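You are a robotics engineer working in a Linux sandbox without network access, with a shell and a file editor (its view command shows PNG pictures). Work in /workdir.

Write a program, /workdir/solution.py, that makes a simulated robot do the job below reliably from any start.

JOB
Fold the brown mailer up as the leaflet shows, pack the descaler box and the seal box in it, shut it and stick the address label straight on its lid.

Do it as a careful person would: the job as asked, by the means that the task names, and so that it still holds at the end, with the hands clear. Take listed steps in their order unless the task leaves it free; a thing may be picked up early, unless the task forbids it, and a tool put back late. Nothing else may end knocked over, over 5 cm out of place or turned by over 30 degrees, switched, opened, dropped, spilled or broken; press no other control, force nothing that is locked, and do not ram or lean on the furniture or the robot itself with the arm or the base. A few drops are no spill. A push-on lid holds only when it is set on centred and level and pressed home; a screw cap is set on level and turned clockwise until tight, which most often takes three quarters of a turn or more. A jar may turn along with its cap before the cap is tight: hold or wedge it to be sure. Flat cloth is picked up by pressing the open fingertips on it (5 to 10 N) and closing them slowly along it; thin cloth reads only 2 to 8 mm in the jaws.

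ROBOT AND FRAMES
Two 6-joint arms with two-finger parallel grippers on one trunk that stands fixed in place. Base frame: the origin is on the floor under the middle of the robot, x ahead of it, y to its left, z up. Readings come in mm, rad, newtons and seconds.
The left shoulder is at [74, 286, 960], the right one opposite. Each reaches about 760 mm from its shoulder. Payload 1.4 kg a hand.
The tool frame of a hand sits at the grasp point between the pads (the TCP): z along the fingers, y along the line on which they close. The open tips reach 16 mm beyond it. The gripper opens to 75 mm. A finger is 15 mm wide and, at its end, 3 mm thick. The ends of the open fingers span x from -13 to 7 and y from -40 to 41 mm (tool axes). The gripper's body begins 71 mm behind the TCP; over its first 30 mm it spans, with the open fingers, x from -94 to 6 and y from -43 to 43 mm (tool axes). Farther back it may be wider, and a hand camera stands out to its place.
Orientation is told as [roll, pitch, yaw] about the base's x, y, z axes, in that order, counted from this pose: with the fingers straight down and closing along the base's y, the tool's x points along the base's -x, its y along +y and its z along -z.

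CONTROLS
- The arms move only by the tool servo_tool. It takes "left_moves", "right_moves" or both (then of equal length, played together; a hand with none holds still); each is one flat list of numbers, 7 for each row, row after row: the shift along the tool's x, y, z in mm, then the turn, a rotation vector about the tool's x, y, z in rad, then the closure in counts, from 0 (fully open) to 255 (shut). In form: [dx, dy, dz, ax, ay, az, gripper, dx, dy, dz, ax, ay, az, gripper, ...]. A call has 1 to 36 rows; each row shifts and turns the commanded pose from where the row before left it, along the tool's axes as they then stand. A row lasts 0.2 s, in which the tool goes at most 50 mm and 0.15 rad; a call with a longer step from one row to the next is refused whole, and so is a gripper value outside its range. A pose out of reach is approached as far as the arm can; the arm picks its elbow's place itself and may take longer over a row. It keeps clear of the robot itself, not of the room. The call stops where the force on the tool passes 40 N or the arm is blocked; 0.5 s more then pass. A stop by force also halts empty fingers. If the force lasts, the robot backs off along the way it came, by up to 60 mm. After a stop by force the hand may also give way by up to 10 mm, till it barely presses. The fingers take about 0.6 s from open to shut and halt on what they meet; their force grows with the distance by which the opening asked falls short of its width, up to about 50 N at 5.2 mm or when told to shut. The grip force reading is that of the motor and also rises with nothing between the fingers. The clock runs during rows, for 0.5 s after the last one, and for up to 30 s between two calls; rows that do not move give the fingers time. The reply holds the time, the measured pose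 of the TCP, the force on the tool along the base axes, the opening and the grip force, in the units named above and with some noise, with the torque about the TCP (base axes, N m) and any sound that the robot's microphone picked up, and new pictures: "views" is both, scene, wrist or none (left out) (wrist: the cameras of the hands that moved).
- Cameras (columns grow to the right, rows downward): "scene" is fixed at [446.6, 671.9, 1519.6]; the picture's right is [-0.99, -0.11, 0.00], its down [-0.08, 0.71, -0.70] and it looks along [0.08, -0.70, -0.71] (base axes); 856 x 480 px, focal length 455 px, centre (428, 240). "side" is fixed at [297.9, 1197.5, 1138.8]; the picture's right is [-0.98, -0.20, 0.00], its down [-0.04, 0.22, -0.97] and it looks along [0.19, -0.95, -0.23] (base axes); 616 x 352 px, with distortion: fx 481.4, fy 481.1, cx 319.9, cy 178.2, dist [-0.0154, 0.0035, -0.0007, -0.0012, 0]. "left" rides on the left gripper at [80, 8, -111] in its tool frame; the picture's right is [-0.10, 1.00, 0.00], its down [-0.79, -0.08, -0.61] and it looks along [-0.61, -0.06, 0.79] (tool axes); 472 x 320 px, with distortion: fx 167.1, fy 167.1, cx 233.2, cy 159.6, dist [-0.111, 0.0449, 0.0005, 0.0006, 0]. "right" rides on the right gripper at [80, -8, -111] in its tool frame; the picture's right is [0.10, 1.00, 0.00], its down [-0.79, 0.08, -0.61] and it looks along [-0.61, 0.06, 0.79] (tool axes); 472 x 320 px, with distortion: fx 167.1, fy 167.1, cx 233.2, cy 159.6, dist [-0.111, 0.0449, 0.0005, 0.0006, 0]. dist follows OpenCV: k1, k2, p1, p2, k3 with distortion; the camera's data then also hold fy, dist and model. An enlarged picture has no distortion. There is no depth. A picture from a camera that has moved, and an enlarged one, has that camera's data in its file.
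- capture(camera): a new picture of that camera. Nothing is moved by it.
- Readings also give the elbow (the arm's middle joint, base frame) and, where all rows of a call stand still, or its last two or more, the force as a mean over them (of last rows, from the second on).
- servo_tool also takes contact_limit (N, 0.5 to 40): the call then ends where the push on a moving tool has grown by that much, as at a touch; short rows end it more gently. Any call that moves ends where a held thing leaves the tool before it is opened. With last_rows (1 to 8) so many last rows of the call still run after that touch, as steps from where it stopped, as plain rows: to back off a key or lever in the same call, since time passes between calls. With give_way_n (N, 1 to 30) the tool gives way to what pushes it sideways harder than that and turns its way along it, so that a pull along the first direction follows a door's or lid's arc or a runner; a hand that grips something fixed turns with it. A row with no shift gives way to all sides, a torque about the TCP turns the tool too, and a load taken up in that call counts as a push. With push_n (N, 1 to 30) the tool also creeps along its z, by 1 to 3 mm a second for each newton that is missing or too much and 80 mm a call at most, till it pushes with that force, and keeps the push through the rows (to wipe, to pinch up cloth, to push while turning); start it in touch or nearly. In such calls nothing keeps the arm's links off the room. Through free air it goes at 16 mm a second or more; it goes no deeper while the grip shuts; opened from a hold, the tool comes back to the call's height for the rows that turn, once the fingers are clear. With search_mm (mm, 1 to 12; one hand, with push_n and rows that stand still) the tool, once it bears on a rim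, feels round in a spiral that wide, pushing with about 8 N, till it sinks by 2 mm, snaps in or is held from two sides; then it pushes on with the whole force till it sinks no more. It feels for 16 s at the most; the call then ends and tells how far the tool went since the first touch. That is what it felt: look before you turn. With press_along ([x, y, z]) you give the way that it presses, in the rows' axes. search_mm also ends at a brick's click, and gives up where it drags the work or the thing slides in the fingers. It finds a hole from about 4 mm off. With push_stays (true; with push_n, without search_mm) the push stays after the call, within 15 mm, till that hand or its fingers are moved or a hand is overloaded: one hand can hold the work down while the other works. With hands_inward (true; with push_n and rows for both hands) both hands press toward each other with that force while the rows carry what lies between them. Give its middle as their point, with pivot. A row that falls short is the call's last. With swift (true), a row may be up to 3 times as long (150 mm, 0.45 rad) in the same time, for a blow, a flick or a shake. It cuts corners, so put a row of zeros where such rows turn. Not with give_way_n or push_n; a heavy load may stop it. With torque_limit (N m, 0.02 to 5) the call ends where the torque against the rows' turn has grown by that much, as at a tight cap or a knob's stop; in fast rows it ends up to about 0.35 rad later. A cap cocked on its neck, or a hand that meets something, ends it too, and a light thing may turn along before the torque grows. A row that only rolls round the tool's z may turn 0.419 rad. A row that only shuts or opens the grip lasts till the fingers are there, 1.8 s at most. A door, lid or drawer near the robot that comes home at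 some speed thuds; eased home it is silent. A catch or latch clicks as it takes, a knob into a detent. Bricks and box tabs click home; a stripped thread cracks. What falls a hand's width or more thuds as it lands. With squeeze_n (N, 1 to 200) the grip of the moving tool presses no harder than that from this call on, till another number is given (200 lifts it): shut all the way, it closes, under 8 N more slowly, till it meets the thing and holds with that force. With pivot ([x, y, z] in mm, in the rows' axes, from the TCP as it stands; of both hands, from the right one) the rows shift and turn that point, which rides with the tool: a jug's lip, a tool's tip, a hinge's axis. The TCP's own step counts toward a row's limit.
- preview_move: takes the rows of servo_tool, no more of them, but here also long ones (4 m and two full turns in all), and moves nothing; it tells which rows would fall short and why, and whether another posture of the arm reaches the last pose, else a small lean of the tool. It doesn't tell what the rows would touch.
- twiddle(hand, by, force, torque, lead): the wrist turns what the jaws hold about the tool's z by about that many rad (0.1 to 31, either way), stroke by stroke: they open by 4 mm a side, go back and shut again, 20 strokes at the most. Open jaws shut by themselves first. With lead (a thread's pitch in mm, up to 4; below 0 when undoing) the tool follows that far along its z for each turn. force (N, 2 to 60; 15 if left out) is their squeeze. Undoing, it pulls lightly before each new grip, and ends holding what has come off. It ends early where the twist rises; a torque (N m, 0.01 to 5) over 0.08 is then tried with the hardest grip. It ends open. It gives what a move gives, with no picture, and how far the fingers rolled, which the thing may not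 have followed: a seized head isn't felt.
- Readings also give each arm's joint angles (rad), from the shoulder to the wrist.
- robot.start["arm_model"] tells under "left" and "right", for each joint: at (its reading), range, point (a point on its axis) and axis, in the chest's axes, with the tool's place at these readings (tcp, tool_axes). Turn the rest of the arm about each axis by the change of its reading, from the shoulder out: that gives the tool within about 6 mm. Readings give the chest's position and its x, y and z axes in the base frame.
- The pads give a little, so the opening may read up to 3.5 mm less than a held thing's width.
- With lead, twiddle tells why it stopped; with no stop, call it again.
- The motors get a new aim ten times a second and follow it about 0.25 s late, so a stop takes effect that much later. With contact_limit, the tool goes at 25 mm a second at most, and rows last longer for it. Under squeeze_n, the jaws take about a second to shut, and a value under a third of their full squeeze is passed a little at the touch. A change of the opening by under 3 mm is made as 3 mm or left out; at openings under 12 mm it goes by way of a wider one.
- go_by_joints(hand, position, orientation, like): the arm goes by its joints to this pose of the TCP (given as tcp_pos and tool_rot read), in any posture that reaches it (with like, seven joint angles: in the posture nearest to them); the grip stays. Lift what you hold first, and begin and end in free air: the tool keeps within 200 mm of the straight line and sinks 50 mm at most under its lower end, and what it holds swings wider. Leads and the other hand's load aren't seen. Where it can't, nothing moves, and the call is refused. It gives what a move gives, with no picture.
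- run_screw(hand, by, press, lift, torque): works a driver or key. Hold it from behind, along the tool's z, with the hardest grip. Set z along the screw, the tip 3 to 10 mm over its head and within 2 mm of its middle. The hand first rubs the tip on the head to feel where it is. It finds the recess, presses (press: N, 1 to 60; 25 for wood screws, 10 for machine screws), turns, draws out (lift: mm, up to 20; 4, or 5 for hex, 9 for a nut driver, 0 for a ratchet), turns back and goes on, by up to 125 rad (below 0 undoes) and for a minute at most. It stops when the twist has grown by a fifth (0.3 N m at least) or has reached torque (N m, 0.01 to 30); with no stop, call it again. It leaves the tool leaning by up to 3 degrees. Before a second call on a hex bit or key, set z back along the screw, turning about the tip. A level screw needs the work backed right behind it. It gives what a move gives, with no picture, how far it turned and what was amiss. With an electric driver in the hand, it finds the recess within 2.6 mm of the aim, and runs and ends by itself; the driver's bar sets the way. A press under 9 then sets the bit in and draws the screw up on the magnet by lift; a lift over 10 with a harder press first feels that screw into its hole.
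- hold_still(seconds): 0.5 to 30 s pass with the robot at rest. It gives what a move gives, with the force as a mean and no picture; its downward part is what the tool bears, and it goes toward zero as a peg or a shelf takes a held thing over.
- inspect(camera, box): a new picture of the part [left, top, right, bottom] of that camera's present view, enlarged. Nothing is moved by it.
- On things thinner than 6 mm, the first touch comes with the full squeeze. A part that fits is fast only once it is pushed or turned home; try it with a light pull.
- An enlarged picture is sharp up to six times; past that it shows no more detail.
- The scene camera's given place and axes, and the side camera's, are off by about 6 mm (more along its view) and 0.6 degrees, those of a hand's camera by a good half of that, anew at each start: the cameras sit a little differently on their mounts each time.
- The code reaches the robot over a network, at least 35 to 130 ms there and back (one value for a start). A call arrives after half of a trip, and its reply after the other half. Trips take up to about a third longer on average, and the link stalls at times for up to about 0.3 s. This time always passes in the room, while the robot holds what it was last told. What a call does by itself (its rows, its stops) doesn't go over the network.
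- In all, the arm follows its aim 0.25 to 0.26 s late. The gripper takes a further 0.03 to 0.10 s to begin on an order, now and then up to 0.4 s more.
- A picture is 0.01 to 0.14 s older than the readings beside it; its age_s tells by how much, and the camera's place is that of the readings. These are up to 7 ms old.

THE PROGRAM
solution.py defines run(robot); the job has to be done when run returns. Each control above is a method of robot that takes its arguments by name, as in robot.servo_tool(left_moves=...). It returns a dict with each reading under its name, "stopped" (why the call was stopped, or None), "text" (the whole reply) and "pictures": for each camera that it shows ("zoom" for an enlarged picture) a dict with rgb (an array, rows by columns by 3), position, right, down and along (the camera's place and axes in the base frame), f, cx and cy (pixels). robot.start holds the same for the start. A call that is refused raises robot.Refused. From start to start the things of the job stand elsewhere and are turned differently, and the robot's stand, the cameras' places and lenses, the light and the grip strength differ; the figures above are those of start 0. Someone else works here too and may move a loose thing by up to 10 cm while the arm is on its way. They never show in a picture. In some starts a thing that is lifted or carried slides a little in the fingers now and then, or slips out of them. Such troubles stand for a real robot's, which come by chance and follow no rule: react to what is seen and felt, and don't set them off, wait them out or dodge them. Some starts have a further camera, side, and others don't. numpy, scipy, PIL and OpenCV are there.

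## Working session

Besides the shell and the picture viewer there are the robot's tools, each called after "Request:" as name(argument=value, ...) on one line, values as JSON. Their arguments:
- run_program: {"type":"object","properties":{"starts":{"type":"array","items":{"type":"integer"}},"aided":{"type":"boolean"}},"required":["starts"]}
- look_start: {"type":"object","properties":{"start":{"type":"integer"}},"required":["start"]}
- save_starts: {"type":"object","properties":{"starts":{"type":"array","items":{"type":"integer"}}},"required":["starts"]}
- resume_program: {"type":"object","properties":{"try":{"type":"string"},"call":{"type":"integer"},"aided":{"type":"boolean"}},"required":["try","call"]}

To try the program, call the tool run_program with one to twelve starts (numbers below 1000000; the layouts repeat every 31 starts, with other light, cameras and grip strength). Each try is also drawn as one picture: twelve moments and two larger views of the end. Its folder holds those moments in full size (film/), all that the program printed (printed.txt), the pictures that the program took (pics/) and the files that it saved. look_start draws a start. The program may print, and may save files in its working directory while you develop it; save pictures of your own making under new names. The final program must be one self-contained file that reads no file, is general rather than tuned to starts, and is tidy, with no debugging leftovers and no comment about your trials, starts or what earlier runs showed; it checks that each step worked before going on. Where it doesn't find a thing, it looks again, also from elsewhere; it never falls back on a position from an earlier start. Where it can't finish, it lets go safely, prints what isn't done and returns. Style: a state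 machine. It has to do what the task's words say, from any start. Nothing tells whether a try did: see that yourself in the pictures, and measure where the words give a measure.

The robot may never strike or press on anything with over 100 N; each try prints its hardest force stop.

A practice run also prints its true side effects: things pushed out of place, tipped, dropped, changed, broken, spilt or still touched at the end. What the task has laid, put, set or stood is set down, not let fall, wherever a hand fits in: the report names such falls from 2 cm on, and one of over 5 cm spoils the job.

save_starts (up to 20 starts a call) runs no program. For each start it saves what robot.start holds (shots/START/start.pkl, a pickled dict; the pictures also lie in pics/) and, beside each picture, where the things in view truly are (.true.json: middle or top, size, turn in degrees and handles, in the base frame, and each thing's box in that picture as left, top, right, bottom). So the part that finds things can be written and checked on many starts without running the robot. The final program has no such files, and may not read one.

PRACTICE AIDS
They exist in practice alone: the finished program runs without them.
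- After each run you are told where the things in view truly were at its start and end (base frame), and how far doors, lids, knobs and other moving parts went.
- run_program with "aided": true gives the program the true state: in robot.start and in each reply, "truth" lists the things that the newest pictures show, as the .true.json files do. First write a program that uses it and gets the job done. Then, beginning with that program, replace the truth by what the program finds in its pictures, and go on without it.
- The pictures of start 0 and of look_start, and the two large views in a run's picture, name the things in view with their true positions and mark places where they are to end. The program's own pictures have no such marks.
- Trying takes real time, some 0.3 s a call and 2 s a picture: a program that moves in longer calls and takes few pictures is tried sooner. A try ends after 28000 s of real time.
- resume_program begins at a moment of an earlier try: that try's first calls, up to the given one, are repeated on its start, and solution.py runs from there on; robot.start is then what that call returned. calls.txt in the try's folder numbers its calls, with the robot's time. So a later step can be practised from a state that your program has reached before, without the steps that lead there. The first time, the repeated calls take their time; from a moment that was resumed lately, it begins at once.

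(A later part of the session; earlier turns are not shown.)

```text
truly, at the start (base frame, mm): brown mailer middle [437.0, 276.0, 741.0], turned -93.0 degrees; descaler box middle [379.0, -166.0, 762.0], turned -84.0 degrees; brown mailer inside top [441.0, 276.0, 743.0], turned -93.0 degrees; seal box middle [463.0, -158.0, 761.0], turned -84.0 degrees; address label middle [561.0, -149.0, 827.0], turned -84.0 degrees; brown mailer right front ear middle [339.0, 158.0, 741.0], turned to -0.0 degrees (shut 90.0, open 0.0); brown mailer front wall middle [344.0, 281.0, 741.0], turned to 0.0 degrees (shut 90.0, open 0.0); brown mailer right outer wall middle [430.0, 146.0, 741.0], turned to 0.0 degrees (shut 90.0, open 0.0); brown mailer right wall top middle [428.0, 111.0, 741.0], turned to 0.0 degrees (shut 90.0, open 0.0); brown mailer right inner wall middle [427.0, 77.0, 741.0], turned to 0.0 degrees (shut 90.0, open 0.0); brown mailer right back ear middle [522.0, 149.0, 741.0], turned to 0.0 degrees (shut 90.0, open 0.0); brown mailer left front ear middle [351.0, 403.0, 741.0], turned to -0.0 degrees (shut 90.0, open 0.0); brown mailer back wall middle [530.0, 271.0, 741.0], turned to -0.0 degrees (shut 90.0, open 0.0); brown mailer left outer wall middle [443.0, 406.0, 741.0], turned to 0.0 degrees (shut 90.0, open 0.0); brown mailer right lid wing middle [616.0, 156.0, 741.0], turned to 0.0 degrees (shut 90.0, open 0.0); brown mailer left wall top middle [445.0, 441.0, 741.0], turned to 0.0 degrees (shut 90.0, open 0.0)
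truly, at the end (base frame, mm): brown mailer middle [369.0, 196.0, 741.0], turned -85.0 degrees; descaler box middle [377.0, 229.0, 753.0], turned -175.0 degrees; brown mailer inside top [373.0, 196.0, 743.0], turned -85.0 degrees; seal box middle [393.0, 167.0, 752.0], turned -175.0 degrees; address label middle [373.0, 186.0, 804.0], turned -86.0 degrees
truly, parts that move: brown mailer right front ear turns from 90 (shut) to 0 (open) degrees: -0 at the start, -5.4 to 153.1 on the way, 89.5 at the end; brown mailer front wall turns from 90 (shut) to 0 (open) degrees: 0 at the start, 0 to 137.7 on the way, 89.2 at the end; brown mailer right outer wall turns from 90 (shut) to 0 (open) degrees: 0 at the start, 0 to 90.4 on the way, 89.6 at the end; brown mailer right wall top turns from 90 (shut) to 0 (open) degrees: 0 at the start, 0 to 99.3 on the way, 85 at the end; brown mailer right inner wall turns from 90 (shut) to 0 (open) degrees: 0 at the start, 0 to 110.6 on the way, 94.4 at the end; brown mailer right back ear turns from 90 (shut) to 0 (open) degrees: 0 at the start, -78.8 to 151.8 on the way, 89.6 at the end; brown mailer left front ear turns from 90 (shut) to 0 (open) degrees: -0 at the start, -5.4 to 146.1 on the way, 89.5 at the end; brown mailer back wall turns from 90 (shut) to 0 (open) degrees: -0 at the start, -0 to 163.1 on the way, 91.2 at the end
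reached
checking
#180 raising_back: a move was cut short: stopped in row 3 (right hand): the arm was blocked (hand on somethin

start 129: the program ran to its end; ended at 1817 s after 1024 calls; force stops 0; side effects: none; picture: runs/122_start129/film.png
truly, at the start (base frame, mm): brown mailer middle [404.0, 169.0, 741.0], turned -79.0 degrees; descaler box middle [674.0, -91.0, 762.0], turned 107.0 degrees; brown mailer inside top [408.0, 170.0, 743.0], turned -79.0 degrees; seal box middle [593.0, -115.0, 761.0], turned 107.0 degrees; address label middle [499.0, -144.0, 827.0], turned 107.0 degrees; brown mailer front wall middle [313.0, 152.0, 741.0], turned to 0.0 degrees (shut 90.0, open 0.0); brown mailer left front ear middle [292.0, 272.0, 741.0], turned to -0.0 degrees (shut 90.0, open 0.0); brown mailer left outer wall middle [380.0, 297.0, 741.0], turned to 0.0 degrees (shut 90.0, open 0.0); brown mailer left wall top middle [374.0, 331.0, 741.0], turned to 0.0 degrees (shut 90.0, open 0.0); brown mailer back wall middle [496.0, 186.0, 741.0], turned to -0.0 degrees (shut 90.0, open 0.0); brown mailer right front ear middle [337.0, 32.0, 741.0], turned to -0.0 degrees (shut 90.0, open 0.0); brown mailer left back ear middle [472.0, 306.0, 741.0], turned to 0.0 degrees (shut 90.0, open 0.0); brown mailer left inner wall middle [368.0, 365.0, 741.0], turned to 0.0 degrees (shut 90.0, open 0.0); brown mailer right outer wall middle [428.0, 41.0, 741.0], turned to 0.0 degrees (shut 90.0, open 0.0); brown mailer right wall top middle [435.0, 7.0, 741.0], turned to 0.0 degrees (shut 90.0, open 0.0); brown mailer right back ear middle [517.0, 66.0, 741.0], turned to 0.0 degrees (shut 90.0, open 0.0)
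truly, at the end (base frame, mm): brown mailer middle [359.0, 195.0, 741.0], turned -90.0 degrees; descaler box middle [371.0, 228.0, 753.0], turned 1.0 degrees; brown mailer inside top [363.0, 195.0, 743.0], turned -90.0 degrees; seal box middle [380.0, 162.0, 752.0], turned 0.0 degrees; address label middle [358.0, 189.0, 804.0], turned 91.0 degrees; brown mailer left wall top middle [359.0, 290.0, 805.0], turned to 81.2 degrees (shut 90.0, open 0.0); brown mailer left front ear middle [324.0, 289.0, 772.0], turned to 89.5 degrees (shut 90.0, open 0.0); brown mailer left outer wall middle [359.0, 293.0, 773.0], turned to 89.6 degrees (shut 90.0, open 0.0); brown mailer left inner wall middle [359.0, 286.0, 775.0], turned to 98.0 degrees (shut 90.0, open 0.0); brown mailer left lid wing middle [359.0, 281.0, 779.0], turned to 90.1 degrees (shut 90.0, open 0.0); brown mailer left back ear middle [392.0, 290.0, 771.0], turned to 89.6 degrees (shut 90.0, open 0.0); brown mailer front wall middle [297.0, 194.0, 773.0], turned to 89.4 degrees (shut 90.0, open 0.0); brown mailer tuck flap middle [300.0, 194.0, 772.0], turned to 88.4 degrees (shut 90.0, open 0.0)
truly, parts that move: brown mailer front wall turns from 90 (shut) to 0 (open) degrees: 0 at the start, 0 to 137.8 on the way, 89.4 at the end; brown mailer left front ear turns from 90 (shut) to 0 (open) degrees: -0 at the start, -5.6 to 148.3 on the way, 89.5 at the end; brown mailer left outer wall turns from 90 (shut) to 0 (open) degrees: 0 at the start, 0 to 90.4 on the way, 89.6 at the end; brown mailer left wall top turns from 90 (shut) to 0 (open) degrees: 0 at the start, 0 to 99.4 on the way, 81.2 at the end; brown mailer back wall turns from 90 (shut) to 0 (open) degrees: -0 at the start, -0 to 161.7 on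 the way, 91 at the end; brown mailer right front ear turns from 90 (shut) to 0 (open) degrees: -0 at the start, -5.6 to 156 on the way, 89.5 at the end; brown mailer left back ear turns from 90 (shut) to 0 (open) degrees: 0 at the start, -74.5 to 150.7 on the way, 89.6 at the end; brown mailer left inner wall turns from 90 (shut) to 0 (open) degrees: 0 at the start, -0.4 to 107.2 on the way, 98 at the end
reached
checking

start 130: the program ran to its end; ended at 1502 s after 927 calls; force stops 0; side effects: none; picture: runs/122_start130/film.png
truly, at the start (base frame, mm): brown mailer middle [439.0, 63.0, 741.0], turned -96.0 degrees; descaler box middle [457.0, -231.0, 762.0], turned -167.0 degrees; brown mailer inside top [443.0, 62.0, 743.0], turned -96.0 degrees; seal box middle [475.0, -314.0, 761.0], turned -167.0 degrees; address label middle [497.0, -409.0, 827.0], turned -167.0 degrees; brown mailer front wall middle [347.0, 72.0, 741.0], turned to 0.0 degrees (shut 90.0, open 0.0); brown mailer right front ear middle [336.0, -50.0, 741.0], turned to -0.0 degrees (shut 90.0, open 0.0); brown mailer right inner wall middle [420.0, -135.0, 741.0], turned to 0.0 degrees (shut 90.0, open 0.0); brown mailer right outer wall middle [427.0, -67.0, 741.0], turned to 0.0 degrees (shut 90.0, open 0.0); brown mailer left front ear middle [360.0, 194.0, 741.0], turned to -0.0 degrees (shut 90.0, open 0.0); brown mailer right wall top middle [423.0, -101.0, 741.0], turned to 0.0 degrees (shut 90.0, open 0.0); service pack board middle [482.0, -343.0, 746.0], turned -167.0 degrees; brown mailer left outer wall middle [452.0, 192.0, 741.0], turned to 0.0 degrees (shut 90.0, open 0.0); brown mailer back wall middle [532.0, 54.0, 741.0], turned to -0.0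 degrees (shut 90.0, open 0.0); brown mailer right back ear middle [519.0, -68.0, 741.0], turned to 0.0 degrees (shut 90.0, open 0.0); label feeder middle [505.0, -446.0, 789.0], turned -167.0 degrees
truly, at the end (base frame, mm): brown mailer middle [355.0, 198.0, 741.0], turned -85.0 degrees; descaler box middle [362.0, 229.0, 753.0], turned -174.0 degrees; brown mailer inside top [359.0, 198.0, 743.0], turned -85.0 degrees; seal box middle [376.0, 166.0, 752.0], turned -175.0 degrees; address label middle [361.0, 183.0, 804.0], turned -84.0 degrees; label feeder middle [505.0, -446.0, 789.0], turned -168.0 degrees; brown mailer left wall top middle [347.0, 293.0, 805.0], turned to 83.9 degrees (shut 90.0, open 0.0); service pack board middle [482.0, -343.0, 746.0], turned -167.0 degrees; brown mailer left front ear middle [312.0, 290.0, 772.0], turned to 89.5 degrees (shut 90.0, open 0.0); brown mailer left outer wall middle [346.0, 296.0, 773.0], turned to 89.6 degrees (shut 90.0, open 0.0); brown mailer left inner wall middle [347.0, 289.0, 774.0], turned to 95.4 degrees (shut 90.0, open 0.0); brown mailer left lid wing middle [348.0, 285.0, 779.0], turned to 90.1 degrees (shut 90.0, open 0.0); brown mailer left back ear middle [380.0, 296.0, 771.0], turned to 89.6 degrees (shut 90.0, open 0.0)
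truly, parts that move: brown mailer front wall turns from 90 (shut) to 0 (open) degrees: 0 at the start, 0 to 136 on the way, 89.3 at the end; brown mailer right front ear turns from 90 (shut) to 0 (open) degrees: -0 at the start, -2.6 to 153.6 on the way, 89.6 at the end; brown mailer right inner wall turns from 90 (shut) to 0 (open) degrees: 0 at the start, 0 to 111.5 on the way, 102.2 at the end; brown mailer right outer wall turns from 90 (shut) to 0 (open) degrees: 0 at the start, 0 to 90.4 on the way, 89.7 at the end; brown mailer left front ear turns from 90 (shut) to 0 (open) degrees: -0 at the start, -2.6 to 149.9 on the way, 89.5 at the end; brown mailer right wall top turns from 90 (shut) to 0 (open) degrees: 0 at the start, 0 to 80.5 on the way, 77 at the end; brown mailer left outer wall turns from 90 (shut) to 0 (open) degrees: 0 at the start, -0.7 to 90.4 on the way, 89.6 at the end; brown mailer back wall turns from 90 (shut) to 0 (open) degrees: -0 at the start, -0 to 162.9 on the way, 91.1 at the end
reached
checking

start 131: the program ran to its end; ended at 1456 s after 954 calls; force stops 0; side effects: none; picture: runs/122_start131/film.png
truly, at the start (base frame, mm): brown mailer middle [385.0, 95.0, 741.0], turned -109.0 degrees; descaler box middle [628.0, -238.0, 762.0], turned 120.0 degrees; brown mailer inside top [388.0, 94.0, 743.0], turned -109.0 degrees; seal box middle [554.0, -280.0, 761.0], turned 120.0 degrees; address label middle [469.0, -329.0, 827.0], turned 120.0 degrees; brown mailer right front ear middle [258.0, 9.0, 741.0], turned to -0.0 degrees (shut 90.0, open 0.0); brown mailer front wall middle [297.0, 125.0, 741.0], turned to 0.0 degrees (shut 90.0, open 0.0); brown mailer right outer wall middle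 [343.0, -28.0, 741.0], turned to 0.0 degrees (shut 90.0, open 0.0); brown mailer right wall top middle [332.0, -61.0, 741.0], turned to 0.0 degrees (shut 90.0, open 0.0); brown mailer right inner wall middle [321.0, -93.0, 741.0], turned to 0.0 degrees (shut 90.0, open 0.0); brown mailer right back ear middle [432.0, -50.0, 741.0], turned to 0.0 degrees (shut 90.0, open 0.0); brown mailer left front ear middle [337.0, 241.0, 741.0], turned to -0.0 degrees (shut 90.0, open 0.0); brown mailer back wall middle [473.0, 65.0, 741.0], turned to -0.0 degrees (shut 90.0, open 0.0); label feeder middle [436.0, -348.0, 789.0], turned 120.0 degrees; brown mailer left outer wall middle [426.0, 218.0, 741.0], turned to 0.0 degrees (shut 90.0, open 0.0); brown mailer left wall top middle [437.0, 251.0, 741.0], turned to 0.0 degrees (shut 90.0, open 0.0)
truly, at the end (base frame, mm): brown mailer middle [360.0, 204.0, 741.0], turned -84.0 degrees; descaler box middle [370.0, 238.0, 753.0], turned -173.0 degrees; brown mailer inside top [364.0, 205.0, 743.0], turned -84.0 degrees; seal box middle [385.0, 174.0, 752.0], turned -174.0 degrees; address label middle [369.0, 193.0, 804.0], turned -83.0 degrees; label feeder middle [436.0, -348.0, 789.0], turned 120.0 degrees; brown mailer left wall top middle [350.0, 299.0, 805.0], turned to 83.4 degrees (shut 90.0, open 0.0); brown mailer left front ear middle [316.0, 295.0, 772.0], turned to 89.5 degrees (shut 90.0, open 0.0); brown mailer left outer wall middle [349.0, 302.0, 773.0], turned to 89.6 degrees (shut 90.0, open 0.0); brown mailer left inner wall middle [350.0, 295.0, 774.0], turned to 95.9 degrees (shut 90.0, open 0.0); brown mailer left lid wing middle [351.0, 291.0, 779.0], turned to 90.3 degrees (shut 90.0, open 0.0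); brown mailer left back ear middle [383.0, 303.0, 771.0], turned to 89.6 degrees (shut 90.0, open 0.0); service pack board middle [528.0, -295.0, 746.0], turned 120.0 degrees
truly, parts that move: brown mailer right front ear turns from 90 (shut) to 0 (open) degrees: -0 at the start, -3.6 to 153.6 on the way, 89.5 at the end; brown mailer front wall turns from 90 (shut) to 0 (open) degrees: 0 at the start, 0 to 136.7 on the way, 89.4 at the end; brown mailer right outer wall turns from 90 (shut) to 0 (open) degrees: 0 at the start, 0 to 90.4 on the way, 89.6 at the end; brown mailer right wall top turns from 90 (shut) to 0 (open) degrees: 0 at the start, 0 to 99.2 on the way, 81.5 at the end; brown mailer right inner wall turns from 90 (shut) to 0 (open) degrees: 0 at the start, -2.5 to 110 on the way, 97.8 at the end; brown mailer right back ear turns from 90 (shut) to 0 (open) degrees: 0 at the start, -78.8 to 148.8 on the way, 89.6 at the end; brown mailer left front ear turns from 90 (shut) to 0 (open) degrees: -0 at the start, -3.6 to 148.7 on the way, 89.5 at the end; brown mailer back wall turns from 90 (shut) to 0 (open) degrees: -0 at the start, -0 to 162.8 on the way, 91 at the end
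reached
checking

start 132: the program ran to its end; ended at 1114 s after 682 calls; force stops 0; side effects: none; picture: runs/122_start132/film.png
truly, at the start (base frame, mm): brown mailer middle [446.0, 314.0, 741.0], turned -100.0 degrees; descaler box middle [635.0, -55.0, 762.0], turned 163.0 degrees; brown mailer inside top [450.0, 313.0, 743.0], turned -100.0 degrees; seal box middle [611.0, -137.0, 761.0], turned 163.0 degrees; address label middle [583.0, -231.0, 827.0], turned 163.0 degrees; brown mailer right front ear middle [334.0, 210.0, 741.0], turned to -0.0 degrees (shut 90.0, open 0.0); brown mailer right wall top middle [417.0, 152.0, 741.0], turned to 0.0 degrees (shut 90.0, open 0.0); brown mailer right outer wall middle [423.0, 186.0, 741.0], turned to 0.0 degrees (shut 90.0, open 0.0); brown mailer right inner wall middle [411.0, 118.0, 741.0], turned to 0.0 degrees (shut 90.0, open 0.0); brown mailer front wall middle [355.0, 330.0, 741.0], turned to 0.0 degrees (shut 90.0, open 0.0); brown mailer right back ear middle [514.0, 177.0, 741.0], turned to 0.0 degrees (shut 90.0, open 0.0); label feeder middle [572.0, -267.0, 789.0], turned 163.0 degrees; brown mailer back wall middle [538.0, 297.0, 741.0], turned to -0.0 degrees (shut 90.0, open 0.0); brown mailer left front ear middle [378.0, 451.0, 741.0], turned to -0.0 degrees (shut 90.0, open 0.0); brown mailer left outer wall middle [469.0, 442.0, 741.0], turned to 0.0 degrees (shut 90.0, open 0.0); brown mailer right lid wing middle [609.0, 172.0, 741.0], turned to 0.0 degrees (shut 90.0, open 0.0)
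truly, at the end (base frame, mm): brown mailer middle [432.0, 175.0, 741.0], turned -55.0 degrees; descaler box middle [423.0, 206.0, 753.0], turned -144.0 degrees; brown mailer inside top [435.0, 177.0, 743.0], turned -55.0 degrees; seal box middle [615.0, -115.0, 775.0], turned 148.0 degrees; address label middle [583.0, -231.0, 827.0], turned 163.0 degrees; brown mailer tuck flap middle [489.0, 215.0, 952.0], turned to 0.8 degrees (shut 90.0, open 0.0); brown mailer right wall top middle [486.0, 97.0, 805.0], turned to 82.4 degrees (shut 90.0, open 0.0); brown mailer right lid wing middle [548.0, 122.0, 865.0], turned to 0.0 degrees (shut 90.0, open 0.0); brown mailer right front ear middle [458.0, 77.0, 772.0], turned to 89.5 degrees (shut 90.0, open 0.0); brown mailer right inner wall middle [484.0, 100.0, 774.0], turned to 96.9 degrees (shut 90.0, open 0.0); brown mailer right outer wall middle [488.0, 94.0, 773.0], turned to 89.6 degrees (shut 90.0, open 0.0); brown mailer front wall middle [381.0, 140.0, 773.0], turned to 89.3 degrees (shut 90.0, open 0.0); brown mailer lid middle [485.0, 212.0, 864.0], turned to -2.7 degrees (shut 90.0, open 0.0); brown mailer right back ear middle [514.0, 117.0, 772.0], turned to 89.5 degrees (shut 90.0, open 0.0); brown mailer left wall top middle [378.0, 253.0, 805.0], turned to 80.2 degrees (shut 90.0, open 0.0); brown mailer back wall middle [483.0, 210.0, 773.0], turned to 89.6 degrees (shut 90.0, open 0.0)
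truly, parts that move: brown mailer right front ear turns from 90 (shut) to 0 (open) degrees: -0 at the start, -4.6 to 154.2 on the way, 89.5 at the end; brown mailer right wall top turns from 90 (shut) to 0 (open) degrees: 0 at the start, 0 to 99.3 on the way, 82.4 at the end; brown mailer right outer wall turns from 90 (shut) to 0 (open) degrees: 0 at the start, 0 to 90.4 on the way, 89.6 at the end; brown mailer right inner wall turns from 90 (shut) to 0 (open) degrees: 0 at the start, 0 to 111 on the way, 96.9 at the end; brown mailer front wall turns from 90 (shut) to 0 (open) degrees: 0 at the start, 0 to 137.5 on the way, 89.3 at the end; brown mailer right back ear turns from 90 (shut) to 0 (open) degrees: 0 at the start, -78.5 to 147.9 on the way, 89.5 at the end; brown mailer back wall turns from 90 (shut) to 0 (open) degrees: -0 at the start, -0 to 162.8 on the way, 89.6 at the end; brown mailer left front ear turns from 90 (shut) to 0 (open) degrees: -0 at the start, -4.6 to 147.6 on the way, 89.5 at the end
reached
packing
#589 packing: the right hand closed on nothing
#625 packing: the right hand closed on nothing
#681 packing: the seal box was not found

start 133: the program ran to its end; ended at 1436 s after 880 calls; force stops 0; side effects: none; picture: runs/122_start133/film.png
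truly, at the start (base frame, mm): brown mailer middle [477.0, 305.0, 741.0], turned -79.0 degrees; descaler box middle [486.0, -86.0, 762.0], turned -118.0 degrees; brown mailer inside top [481.0, 306.0, 743.0], turned -79.0 degrees; seal box middle [561.0, -125.0, 761.0], turned -118.0 degrees; address label middle [648.0, -171.0, 827.0], turned -118.0 degrees; brown mailer front wall middle [386.0, 288.0, 741.0], turned to 0.0 degrees (shut 90.0, open 0.0); brown mailer right front ear middle [410.0, 168.0, 741.0], turned to -0.0 degrees (shut 90.0, open 0.0); brown mailer left front ear middle [364.0, 408.0, 741.0], turned to -0.0 degrees (shut 90.0, open 0.0); brown mailer right outer wall middle [501.0, 178.0, 741.0], turned to 0.0 degrees (shut 90.0, open 0.0); brown mailer right wall top middle [508.0, 143.0, 741.0], turned to 0.0 degrees (shut 90.0, open 0.0); brown mailer right inner wall middle [514.0, 110.0, 741.0], turned to 0.0 degrees (shut 90.0, open 0.0); brown mailer left outer wall middle [452.0, 433.0, 741.0], turned to 0.0 degrees (shut 90.0, open 0.0); brown mailer back wall middle [568.0, 323.0, 741.0], turned to -0.0 degrees (shut 90.0, open 0.0); brown mailer left wall top middle [446.0, 467.0, 741.0], turned to 0.0 degrees (shut 90.0, open 0.0); brown mailer right back ear middle [590.0, 202.0, 741.0], turned to 0.0 degrees (shut 90.0, open 0.0); brown mailer left inner wall middle [439.0, 501.0, 741.0], turned to 0.0 degrees (shut 90.0, open 0.0)
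truly, at the end (base frame, mm): brown mailer middle [377.0, 196.0, 741.0], turned -84.0 degrees; descaler box middle [382.0, 226.0, 753.0], turned -173.0 degrees; brown mailer inside top [380.0, 196.0, 743.0], turned -84.0 degrees; seal box middle [402.0, 167.0, 752.0], turned -174.0 degrees; address label middle [383.0, 182.0, 804.0], turned -84.0 degrees; brown mailer left wall top middle [367.0, 291.0, 805.0], turned to 85.3 degrees (shut 90.0, open 0.0); brown mailer left front ear middle [333.0, 287.0, 772.0], turned to 89.5 degrees (shut 90.0, open 0.0); brown mailer left outer wall middle [367.0, 294.0, 773.0], turned to 89.6 degrees (shut 90.0, open 0.0); brown mailer left inner wall middle [367.0, 287.0, 774.0], turned to 94.0 degrees (shut 90.0, open 0.0); brown mailer left lid wing middle [368.0, 282.0, 779.0], turned to 90.2 degrees (shut 90.0, open 0.0); brown mailer left back ear middle [400.0, 294.0, 771.0], turned to 89.6 degrees (shut 90.0, open 0.0)
truly, parts that move: brown mailer front wall turns from 90 (shut) to 0 (open) degrees: 0 at the start, 0 to 136.7 on the way, 89.2 at the end; brown mailer right front ear turns from 90 (shut) to 0 (open) degrees: -0 at the start, -3.2 to 152.1 on the way, 89.5 at the end; brown mailer left front ear turns from 90 (shut) to 0 (open) degrees: -0 at the start, -3.2 to 152 on the way, 89.5 at the end; brown mailer right outer wall turns from 90 (shut) to 0 (open) degrees: 0 at the start, 0 to 90.4 on the way, 89.6 at the end; brown mailer right wall top turns from 90 (shut) to 0 (open) degrees: 0 at the start, 0 to 99.3 on the way, 83.7 at the end; brown mailer right inner wall turns from 90 (shut) to 0 (open) degrees: 0 at the start, -0.7 to 109.3 on the way, 95.7 at the end; brown mailer left outer wall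 turns from 90 (shut) to 0 (open) degrees: 0 at the start, -0.2 to 90.4 on the way, 89.6 at the end; brown mailer back wall turns from 90 (shut) to 0 (open) degrees: -0 at the start, -0 to 162.8 on the way, 91.1 at the end
reached
checking

start 134: the program ran to its end; ended at 1456 s after 895 calls; force stops 0; side effects: none; picture: runs/122_start134/film.png
truly, at the start (base frame, mm): brown mailer middle [416.0, 331.0, 741.0], turned -117.0 degrees; descaler box middle [459.0, -102.0, 762.0], turned -83.0 degrees; brown mailer inside top [420.0, 329.0, 743.0], turned -117.0 degrees; seal box middle [544.0, -91.0, 761.0], turned -83.0 degrees; address label middle [641.0, -78.0, 827.0], turned -83.0 degrees; brown mailer right inner wall middle [327.0, 153.0, 741.0], turned to 0.0 degrees (shut 90.0, open 0.0); brown mailer right wall top middle [342.0, 184.0, 741.0], turned to 0.0 degrees (shut 90.0, open 0.0); brown mailer right front ear middle [280.0, 263.0, 741.0], turned to -0.0 degrees (shut 90.0, open 0.0); brown mailer right outer wall middle [358.0, 215.0, 741.0], turned to 0.0 degrees (shut 90.0, open 0.0); brown mailer right back ear middle [443.0, 181.0, 741.0], turned to 0.0 degrees (shut 90.0, open 0.0); brown mailer front wall middle [334.0, 373.0, 741.0], turned to 0.0 degrees (shut 90.0, open 0.0); brown mailer back wall middle [500.0, 289.0, 741.0], turned to -0.0 degrees (shut 90.0, open 0.0); brown mailer right lid wing middle [532.0, 149.0, 741.0], turned to 0.0 degrees (shut 90.0, open 0.0); brown mailer lid middle [581.0, 248.0, 741.0], turned to 0.0 degrees (shut 90.0, open 0.0); brown mailer left front ear middle [390.0, 482.0, 741.0], turned to -0.0 degrees (shut 90.0, open 0.0); brown mailer left outer wall middle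 [475.0, 447.0, 741.0], turned to 0.0 degrees (shut 90.0, open 0.0)
truly, at the end (base frame, mm): brown mailer middle [356.0, 205.0, 741.0], turned -83.0 degrees; descaler box middle [363.0, 237.0, 753.0], turned -173.0 degrees; brown mailer inside top [360.0, 206.0, 743.0], turned -83.0 degrees; seal box middle [382.0, 175.0, 752.0], turned -173.0 degrees; address label middle [360.0, 195.0, 804.0], turned -83.0 degrees
truly, parts that move: brown mailer right inner wall turns from 90 (shut) to 0 (open) degrees: 0 at the start, -3.9 to 110.1 on the way, 94.7 at the end; brown mailer right wall top turns from 90 (shut) to 0 (open) degrees: 0 at the start, -0.1 to 99.2 on the way, 84.6 at the end; brown mailer right front ear turns from 90 (shut) to 0 (open) degrees: -0 at the start, -2.8 to 148.4 on the way, 89.5 at the end; brown mailer right outer wall turns from 90 (shut) to 0 (open) degrees: 0 at the start, 0 to 90.4 on the way, 89.6 at the end; brown mailer right back ear turns from 90 (shut) to 0 (open) degrees: 0 at the start, -78.8 to 147.5 on the way, 89.6 at the end; brown mailer front wall turns from 90 (shut) to 0 (open) degrees: 0 at the start, 0 to 136.1 on the way, 89.3 at the end; brown mailer back wall turns from 90 (shut) to 0 (open) degrees: -0 at the start, -0 to 162.8 on the way, 91 at the end; brown mailer right lid wing turns from 90 (shut) to 0 (open) degrees: 0 at the start, 0 to 172 on the way, 90.8 at the end
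reached
checking

start 135: the program ran to its end; ended at 1366 s after 832 calls; force stops 0; side effects: none; picture: runs/122_start135/film.png
truly, at the start (base frame, mm): brown mailer middle [422.0, 200.0, 741.0], turned -93.0 degrees; descaler box middle [342.0, -287.0, 762.0], turned -59.0 degrees; brown mailer inside top [426.0, 199.0, 743.0], turned -93.0 degrees; seal box middle [415.0, -244.0, 761.0], turned -59.0 degrees; address label middle [500.0, -193.0, 827.0], turned -59.0 degrees; brown mailer right front ear middle [324.0, 82.0, 741.0], turned to -0.0 degrees (shut 90.0, open 0.0); brown mailer front wall middle [330.0, 205.0, 741.0], turned to 0.0 degrees (shut 90.0, open 0.0); service pack board middle [441.0, -228.0, 746.0], turned -59.0 degrees; brown mailer right outer wall middle [415.0, 70.0, 741.0], turned to 0.0 degrees (shut 90.0, open 0.0); label feeder middle [532.0, -174.0, 789.0], turned -59.0 degrees; brown mailer right wall top middle [413.0, 35.0, 741.0], turned to 0.0 degrees (shut 90.0, open 0.0); brown mailer right inner wall middle [411.0, 1.0, 741.0], turned to 0.0 degrees (shut 90.0, open 0.0); brown mailer right back ear middle [507.0, 72.0, 741.0], turned to 0.0 degrees (shut 90.0, open 0.0); brown mailer left front ear middle [337.0, 327.0, 741.0], turned to -0.0 degrees (shut 90.0, open 0.0); brown mailer back wall middle [515.0, 194.0, 741.0], turned to -0.0 degrees (shut 90.0, open 0.0); brown mailer left outer wall middle [429.0, 329.0, 741.0], turned to 0.0 degrees (shut 90.0, open 0.0)
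truly, at the end (base frame, mm): brown mailer middle [378.0, 190.0, 741.0], turned -85.0 degrees; descaler box middle [386.0, 223.0, 753.0], turned 6.0 degrees; brown mailer inside top [382.0, 190.0, 743.0], turned -85.0 degrees; seal box middle [402.0, 160.0, 752.0], turned 5.0 degrees; address label middle [382.0, 182.0, 804.0], turned -86.0 degrees; service pack board middle [441.0, -228.0, 746.0], turned -59.0 degrees
truly, parts that move: brown mailer right front ear turns from 90 (shut) to 0 (open) degrees: -0 at the start, -5.2 to 151.1 on the way, 89.6 at the end; brown mailer front wall turns from 90 (shut) to 0 (open) degrees: 0 at the start, 0 to 137.6 on the way, 89.2 at the end; brown mailer right outer wall turns from 90 (shut) to 0 (open) degrees: 0 at the start, 0 to 90.4 on the way, 89.7 at the end; brown mailer right wall top turns from 90 (shut) to 0 (open) degrees: 0 at the start, 0 to 80.4 on the way, 78.2 at the end; brown mailer right inner wall turns from 90 (shut) to 0 (open) degrees: 0 at the start, 0 to 111.5 on the way, 101 at the end; brown mailer right back ear turns from 90 (shut) to 0 (open) degrees: 0 at the start, -78.3 to 149.9 on the way, 89.6 at the end; brown mailer left front ear turns from 90 (shut) to 0 (open) degrees: -0 at the start, -5.2 to 149.1 on the way, 89.5 at the end; brown mailer back wall turns from 90 (shut) to 0 (open) degrees: -0 at the start, -0 to 162.7 on the way, 91.2 at the end
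reached
checking

start 154: the program ran to its end; ended at 1376 s after 863 calls; force stops 0; side effects: none; picture: runs/122_start154/film.png
truly, at the start (base frame, mm): brown mailer middle [379.0, 241.0, 741.0], turned -41.0 degrees; descaler box middle [391.0, -250.0, 762.0], turned -35.0 degrees; brown mailer inside top [381.0, 244.0, 743.0], turned -41.0 degrees; seal box middle [440.0, -181.0, 761.0], turned -35.0 degrees; address label middle [496.0, -101.0, 827.0], turned -35.0 degrees; service pack board middle [457.0, -156.0, 746.0], turned -35.0 degrees; label feeder middle [518.0, -70.0, 789.0], turned -35.0 degrees; brown mailer front wall middle [318.0, 170.0, 741.0], turned to 0.0 degrees (shut 90.0, open 0.0); brown mailer left front ear middle [226.0, 251.0, 741.0], turned to -0.0 degrees (shut 90.0, open 0.0); brown mailer right front ear middle [412.0, 91.0, 741.0], turned to -0.0 degrees (shut 90.0, open 0.0); brown mailer left outer wall middle [280.0, 326.0, 741.0], turned to 0.0 degrees (shut 90.0, open 0.0); brown mailer right outer wall middle [477.0, 156.0, 741.0], turned to 0.0 degrees (shut 90.0, open 0.0); brown mailer left wall top middle [254.0, 348.0, 741.0], turned to 0.0 degrees (shut 90.0, open 0.0); brown mailer right wall top middle [504.0, 133.0, 741.0], turned to 0.0 degrees (shut 90.0, open 0.0); brown mailer back wall middle [440.0, 311.0, 741.0], turned to -0.0 degrees (shut 90.0, open 0.0); brown mailer left inner wall middle [228.0, 371.0, 741.0], turned to 0.0 degrees (shut 90.0, open 0.0)
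truly, at the end (base frame, mm): brown mailer middle [362.0, 196.0, 741.0], turned -86.0 degrees; descaler box middle [373.0, 226.0, 753.0], turned 5.0 degrees; brown mailer inside top [366.0, 196.0, 743.0], turned -86.0 degrees; seal box middle [386.0, 167.0, 752.0], turned 4.0 degrees; address label middle [364.0, 182.0, 804.0], turned 91.0 degrees
truly, parts that move: brown mailer front wall turns from 90 (shut) to 0 (open) degrees: 0 at the start, 0 to 136.1 on the way, 89.4 at the end; brown mailer left front ear turns from 90 (shut) to 0 (open) degrees: -0 at the start, -2.7 to 151.2 on the way, 89.5 at the end; brown mailer right front ear turns from 90 (shut) to 0 (open) degrees: -0 at the start, -2.7 to 145 on the way, 89.5 at the end; brown mailer left outer wall turns from 90 (shut) to 0 (open) degrees: 0 at the start, -1.9 to 90.4 on the way, 89.6 at the end; brown mailer right outer wall turns from 90 (shut) to 0 (open) degrees: 0 at the start, 0 to 90.4 on the way, 89.6 at the end; brown mailer left wall top turns from 90 (shut) to 0 (open) degrees: 0 at the start, 0 to 99.5 on the way, 84.1 at the end; brown mailer right wall top turns from 90 (shut) to 0 (open) degrees: 0 at the start, 0 to 99.4 on the way, 84 at the end; brown mailer back wall turns from 90 (shut) to 0 (open) degrees: -0 at the start, -0 to 163.1 on the way, 91 at the end
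reached
checking
```

```bash
cd /workdir; awk '/MARK surveying/{p=1} p' runs/122_start126/log.txt | grep -v checkpoint | sed -E 's/ (B|F|lbe|lfe|rbe|rfe|TF|RO|RT|RI|LO|LT|LI|rw|lw)[=?]-?[0-9]+//g' | cut -c1-190 | head -48; echo -------; awk '/MARK surveying/{p=1} p' runs/122_start132/log.txt | grep -v checkpoint | sed -E 's/ (B|F|lbe|lfe|rbe|rfe|TF|RO|RT|RI|LO|LT|LI|rw|lw)[=?]-?[0-9]+//g' | cut -c1-190 | head -90
```

```text
#522 MARK surveying t788 | 422,165,741 y-55 LID?-12
#525 address label from (480, -220): 0.44 [505. -89. 827.] 144
#528 address label from (580, -330): 0.38 [ 671. -454.  827.] 84
#531 address label from (600, -130): 0.81 [505. -89. 827.] -42
#534    close 0.89 1.00 [504.1 -87.9 827. ] -39.3 true [498.0, -93.0, 827.0] -39.0
#537 seal box from (480, -220): 0.90 [ 442. -170.  770.] -42
#540    close 0.91 0.63 [ 440.2 -167.6  770. ] -39.4 true [436.0, -168.0, 761.0] -39.0
#540 MARK packing t830 | 422,165,741 y-55 LID=-12
#543 descaler box from (480, -220): 0.92 [ 388. -233.  772.] -42
#546    close 0.91 1.00 [ 388.3 -232.8  772. ] -39.4 true [382.0, -234.0, 762.0] -39.0
#546 grasp 12 (0, 38, 0, 0)
#550    before 0.98 [ 400.5 -204.5  772. ] -41.0 true [392.0, -206.0, 762.0] -41.0
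#551 MARK packing t850 | 422,165,741 y-55 LID?-12
#554    close 0.91 1.00 [ 397.8 -205.1  772. ] -40.5 true [392.0, -206.0, 762.0] -41.0
#554 grasp 12 (0, 38, 0, 0)
#560    before 0.85 [ 399.6 -205.8  772. ] -40.6 true [392.0, -206.0, 762.0] -41.0
#565 astride |r e1,2,18 F6,4,-14 o21 | 422,165,741 y-55 LID=-12
#566 closed |r e2,12,18 F4,2,-11 o23 g48.8 | 422,165,741 y-55 LID=-12
#570   seen q0.92 [425.1 169.3] -55.4 lid=-12 | 422,165,741 y-55 LID=-12
#575 over |r e3,-0,-2 F-0,-0,2 o11 g48.8 | 423,166,741 y-55 LID=-12
#581 back |r e-4,4,5 F1,0,-1 o14 g48.8 | 424,168,741 y-56 LID=-12
#582 down |r e-5,6,17 F1,2,-7 o49 g48.8 | 425,168,741 y-56 LID=-12
Trouble in packing: the descaler box did not come down on the mailer's floor
#582 TROUBLE the descaler box did not come down on the mailer's floor ['177, in packing']
#582 trouble |l e-1,-1,1 F0,0,-1 o2 |r e-5,6,17 F1,2,-7 o49 g48.8 | 425,168,741 y-56 LID=-12
#588   seen q0.98 [427.6 171.1] -55.7  | 425,168,741 y-56 LID?-12
#593   seen q0.97 [427.8 171.1] -55.6 lid=-12 | 425,168,741 y-56 LID=-12
#595   seen q0.96 [427.8 171.1] -55.6 lid=-12 | 425,168,741 y-56 LID=-12
#596 MARK packing t922 | 425,168,741 y-56 LID?-12
#599   seen q0.96 [427.8 170.9] -55.6 lid=-12 | 425,168,741 y-56 LID=-12
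#603 over |r e1,-0,-0 F-0,1,1 o7 g48.8 | 425,168,741 y-56 LID=-12
#608 back |r e-3,3,5 F1,1,-2 o13 g48.8 | 426,169,741 y-56 LID=-12
#609 down |r e-3,5,16 F0,4,-8 o50 g48.8 | 427,169,741 y-56 LID=-12
Trouble in packing: the descaler box did not come down on the mailer's floor
#609 TROUBLE the descaler box did not come down on the mailer's floor ['177, in packing']
#609 trouble |l e1,3,-1 F-0,-0,0 o3 |r e-3,5,16 F0,4,-8 o50 g48.8 | 427,169,741 y-56 LID=-12
#615   seen q0.96 [429.8 173.1] -55.7  | 427,170,741 y-56 LID?-12
#620   seen q0.95 [430. 173.] -55.7 lid=-12 | 427,170,741 y-56 LID=-12
#622   seen q0.95 [430. 173.] -55.7 lid=-12 | 427,170,741 y-56 LID=-12
#623 MARK packing t971 | 427,170,741 y-56 LID?-12
#626   seen q0.88 [429.8 173.2] -55.7 lid=-12 | 427,170,741 y-56 LID=-12
#631 over |r e4,0,-2 F-0,-0,2 o13 g48.8 | 427,170,741 y-56 LID=-12
#637 back |r e-3,3,5 F0,2,-3 o17 g48.8 | 428,170,741 y-56 LID=-12
#638 down |r e-4,5,16 F0,3,-8 o52 g48.8 | 429,171,741 y-56 LID=-12
Trouble in packing: the descaler box did not come down on the mailer's floor
#638 TROUBLE the descaler box did not come down on the mailer's floor ['177, in packing']
#638 trouble |l e-1,2,-0 F0,0,0 o2 |r e-4,5,16 F0,3,-8 o52 g48.8 | 429,171,741 y-56 LID=-12
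-------
#494 MARK surveying t758 | 430,173,741 y-55 LID?-2
#497 address label from (480, -220): 0.89 [ 580. -233.  827.] 162
#500    close 0.92 1.00 [ 579.2 -235.7  827. ] 163.3 true [583.0, -231.0, 827.0] 163.0
#503 seal box from (480, -220): 0.85 [ 604. -146.  770.] -12
#506    close 0.92 0.76 [ 608.3 -140.7  770. ] -16.3 true [611.0, -137.0, 761.0] 163.0
#506 MARK packing t782 | 430,173,741 y-55 LID=-2
#509 descaler box from (480, -220): 0.53 [631. -65. 772.] -12
#512    close 0.88 1.00 [632.6 -59.7 772. ] -16.7 true [635.0, -55.0, 762.0] 163.0
#512 grasp 11 (0, 38, 6, 0)
#519    before 0.84 [612.1 -80.6 772. ] -19.8 true [612.0, -76.0, 762.0] 160.0
#520 MARK packing t799 | 430,173,741 y-55 LID=-2
#523    close 0.88 1.00 [609.8 -81.4 772. ] -19.8 true [612.0, -76.0, 762.0] 160.0
#523 grasp 12 (0, 38, 0, 0)
#528    before 0.94 [612.  -81.1 772. ] -19.9 true [612.0, -76.0, 762.0] 160.0
#534 astride |r e-4,8,1 F1,0,-4 o29 | 430,173,741 y-55 LID=-2
#535 closed |r e-0,2,1 F1,1,-4 o25 g49.3 | 430,173,741 y-55 LID=-2
#539   seen q0.84 [426.8 171. ] -54.9 lid=-1 | 430,173,741 y-55 LID=-2
#542 over |r e0,1,-0 F0,0,1 o7 g49.3 | 430,173,741 y-55 LID=-2
#546 back |r e-0,-2,-0 F0,0,0 o5 g49.3 | 431,174,741 y-55 LID=-2
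#547 down |r e1,-3,-0 F-0,2,-4 o23 g49.3 | 432,175,742 y-55 LID=-2
#549 MARK packing t840 | 432,175,741 y-55 LID=-2
#552    close 0.91 0.90 [418.2 205.3 763. ] -143.7 true [423.0, 206.0, 753.0] -144.0
#554   seen q0.99 [428.1 172.7] -55.3 lid=-1 | 432,175,741 y-55 LID=-2
#554 in box u 59 v -35 askew -178
#554 MARK packing t847 | 432,175,741 y-55 LID=-2
#557    close 0.88 0.60 [ 609.7 -121.3  770. ] -16.4 true [609.0, -130.0, 775.0] 171.0
#557 grasp 12 (0, 38, 0, 0)
#564    before 0.44 [ 611.  -134.8  770. ] -29.7 true [609.0, -130.0, 775.0] 171.0
#565 MARK packing t866 | 432,175,741 y-55 LID=-2
#568    close 0.84 0.58 [ 610.4 -120.5  770. ] -14.5 true [609.0, -130.0, 775.0] 171.0
#568 grasp 12 (0, 38, 0, 0)
#573    before 0.47 [ 611.  -133.3  770. ] -27.5 true [609.0, -130.0, 775.0] 171.0
#574 MARK packing t885 | 432,175,741 y-55 LID=-2
#577    close 0.82 0.41 [ 608.9 -118.9  770. ] -9.0 true [609.0, -130.0, 775.0] 171.0
#577 grasp 12 (0, 38, 0, 0)
#581    before 0.49 [ 611.9 -128.9  770. ] -20.8 true [609.0, -130.0, 775.0] 171.0
#588 astride |r e-0,-0,1 F0,0,-1 o7 | 432,175,741 y-55 LID=-2
Trouble in packing: the right hand closed on nothing
#589 TROUBLE the right hand closed on nothing ['174, in packing', '174, in <genexpr>', '236, in fetch', '171, in pick']
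#589 trouble |l e0,-0,-1 F0,-0,1 o1 |r e1,-0,1 F0,1,-1 o7 g17.7 | 432,175,741 y-55 LID=-2
#595   seen q0.98 [428.2 172.5] -55.3  | 432,175,741 y-55 LID?-2
#600   seen q0.96 [428.3 172.5] -55.2 lid=-1 | 432,175,741 y-55 LID=-2
#602   seen q0.95 [428.3 172.5] -55.2 lid=-1 | 432,175,741 y-55 LID=-2
#603 MARK packing t937 | 432,175,741 y-55 LID?-2
#606    close 0.85 0.59 [ 612.3 -111.4  770. ] -21.1 true [611.0, -123.0, 775.0] 159.0
#606 grasp 12 (0, 38, 0, 0)
#610    before 0.67 [ 699.5 -178.5  770. ] -22.2 true [611.0, -123.0, 775.0] 159.0
#611 MARK packing t955 | 432,175,741 y-55 LID=-2
#614    close 0.82 0.57 [ 613.  -112.6  770. ] -20.7 true [611.0, -123.0, 775.0] 159.0
#614 grasp 12 (0, 38, 0, 0)
#621    before 0.49 [ 613.3 -121.2  770. ] -32.2 true [611.0, -123.0, 775.0] 159.0
#624 astride |r e-0,-1,0 F0,0,-0 o3 | 432,175,741 y-55 LID=-2
Trouble in packing: the right hand closed on nothing
#625 TROUBLE the right hand closed on nothing ['174, in packing', '174, in <genexpr>', '236, in fetch', '171, in pick']
#625 trouble |l e-1,0,1 F0,0,-1 o1 |r e1,1,1 F-0,-0,-0 o5 g17.4 | 432,175,741 y-55 LID=-2
#631   seen q0.97 [428.2 172.6] -55.3  | 432,175,741 y-55 LID?-2
#636   seen q0.96 [428.3 172.6] -55.1 lid=-1 | 432,175,741 y-55 LID=-2
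#638   seen q0.96 [428.3 172.6] -55.2 lid=-1 | 432,175,741 y-55 LID=-2
#639 MARK packing t1006 | 432,175,741 y-55 LID?-2
#642    close 0.77 0.37 [ 615.6 -102.3  770. ] -32.0 true [615.0, -115.0, 775.0] 148.0
#645    close 0.49 0.24 [ 616.4 -118.5  770. ] -54.3 true [615.0, -115.0, 775.0] 148.0
#648 seal box from (480, -220): 0.80 [ 619. -116.  770.] -30
#651    close 0.64 0.27 [ 613.8 -115.7  770. ] -61.5 true [615.0, -115.0, 775.0] 148.0
#654    close 0.68 0.39 [ 640.7 -121.4  770. ] -15.1 true [615.0, -115.0, 775.0] 148.0
#657 seal box from (580, -330): 0.35 [ 620. -115.  770.] -42
#660 seal box from (600, -130): 0.54 [ 616. -119.  770.] -48
#663    close 0.78 0.39 [ 614.3 -101.6  770. ] -32.0 true [615.0, -115.0, 775.0] 148.0
#666    close 0.50 0.34 [ 609.1 -128.   770. ] -32.5 true [615.0, -115.0, 775.0] 148.0
#669 seal box from (350, -330): 0.27 [ 402. -547.  770.] -120
#672 seal box from (350, -130): 0.69 [ 630. -122.  770.] -30
#675    close 0.65 0.33 [ 614.3 -112.4  770. ] -56.2 true [615.0, -115.0, 775.0] 148.0
#678    close 0.69 0.39 [ 622.3 -108.   770. ] -32.7 true [615.0, -115.0, 775.0] 148.0
#681 seal box from (430, 40): 0.27 [239.   0. 770.] -30
Trouble in packing: the seal box was not found
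#681 TROUBLE the seal box was not found ['174, in packing', '174, in <genexpr>', '225, in fetch']
#681 trouble |l e0,-0,1 F0,0,-0 o1 |r e1,2,-4 F-0,-1,1 o4 | 432,175,741 y-55 LID=-2
```

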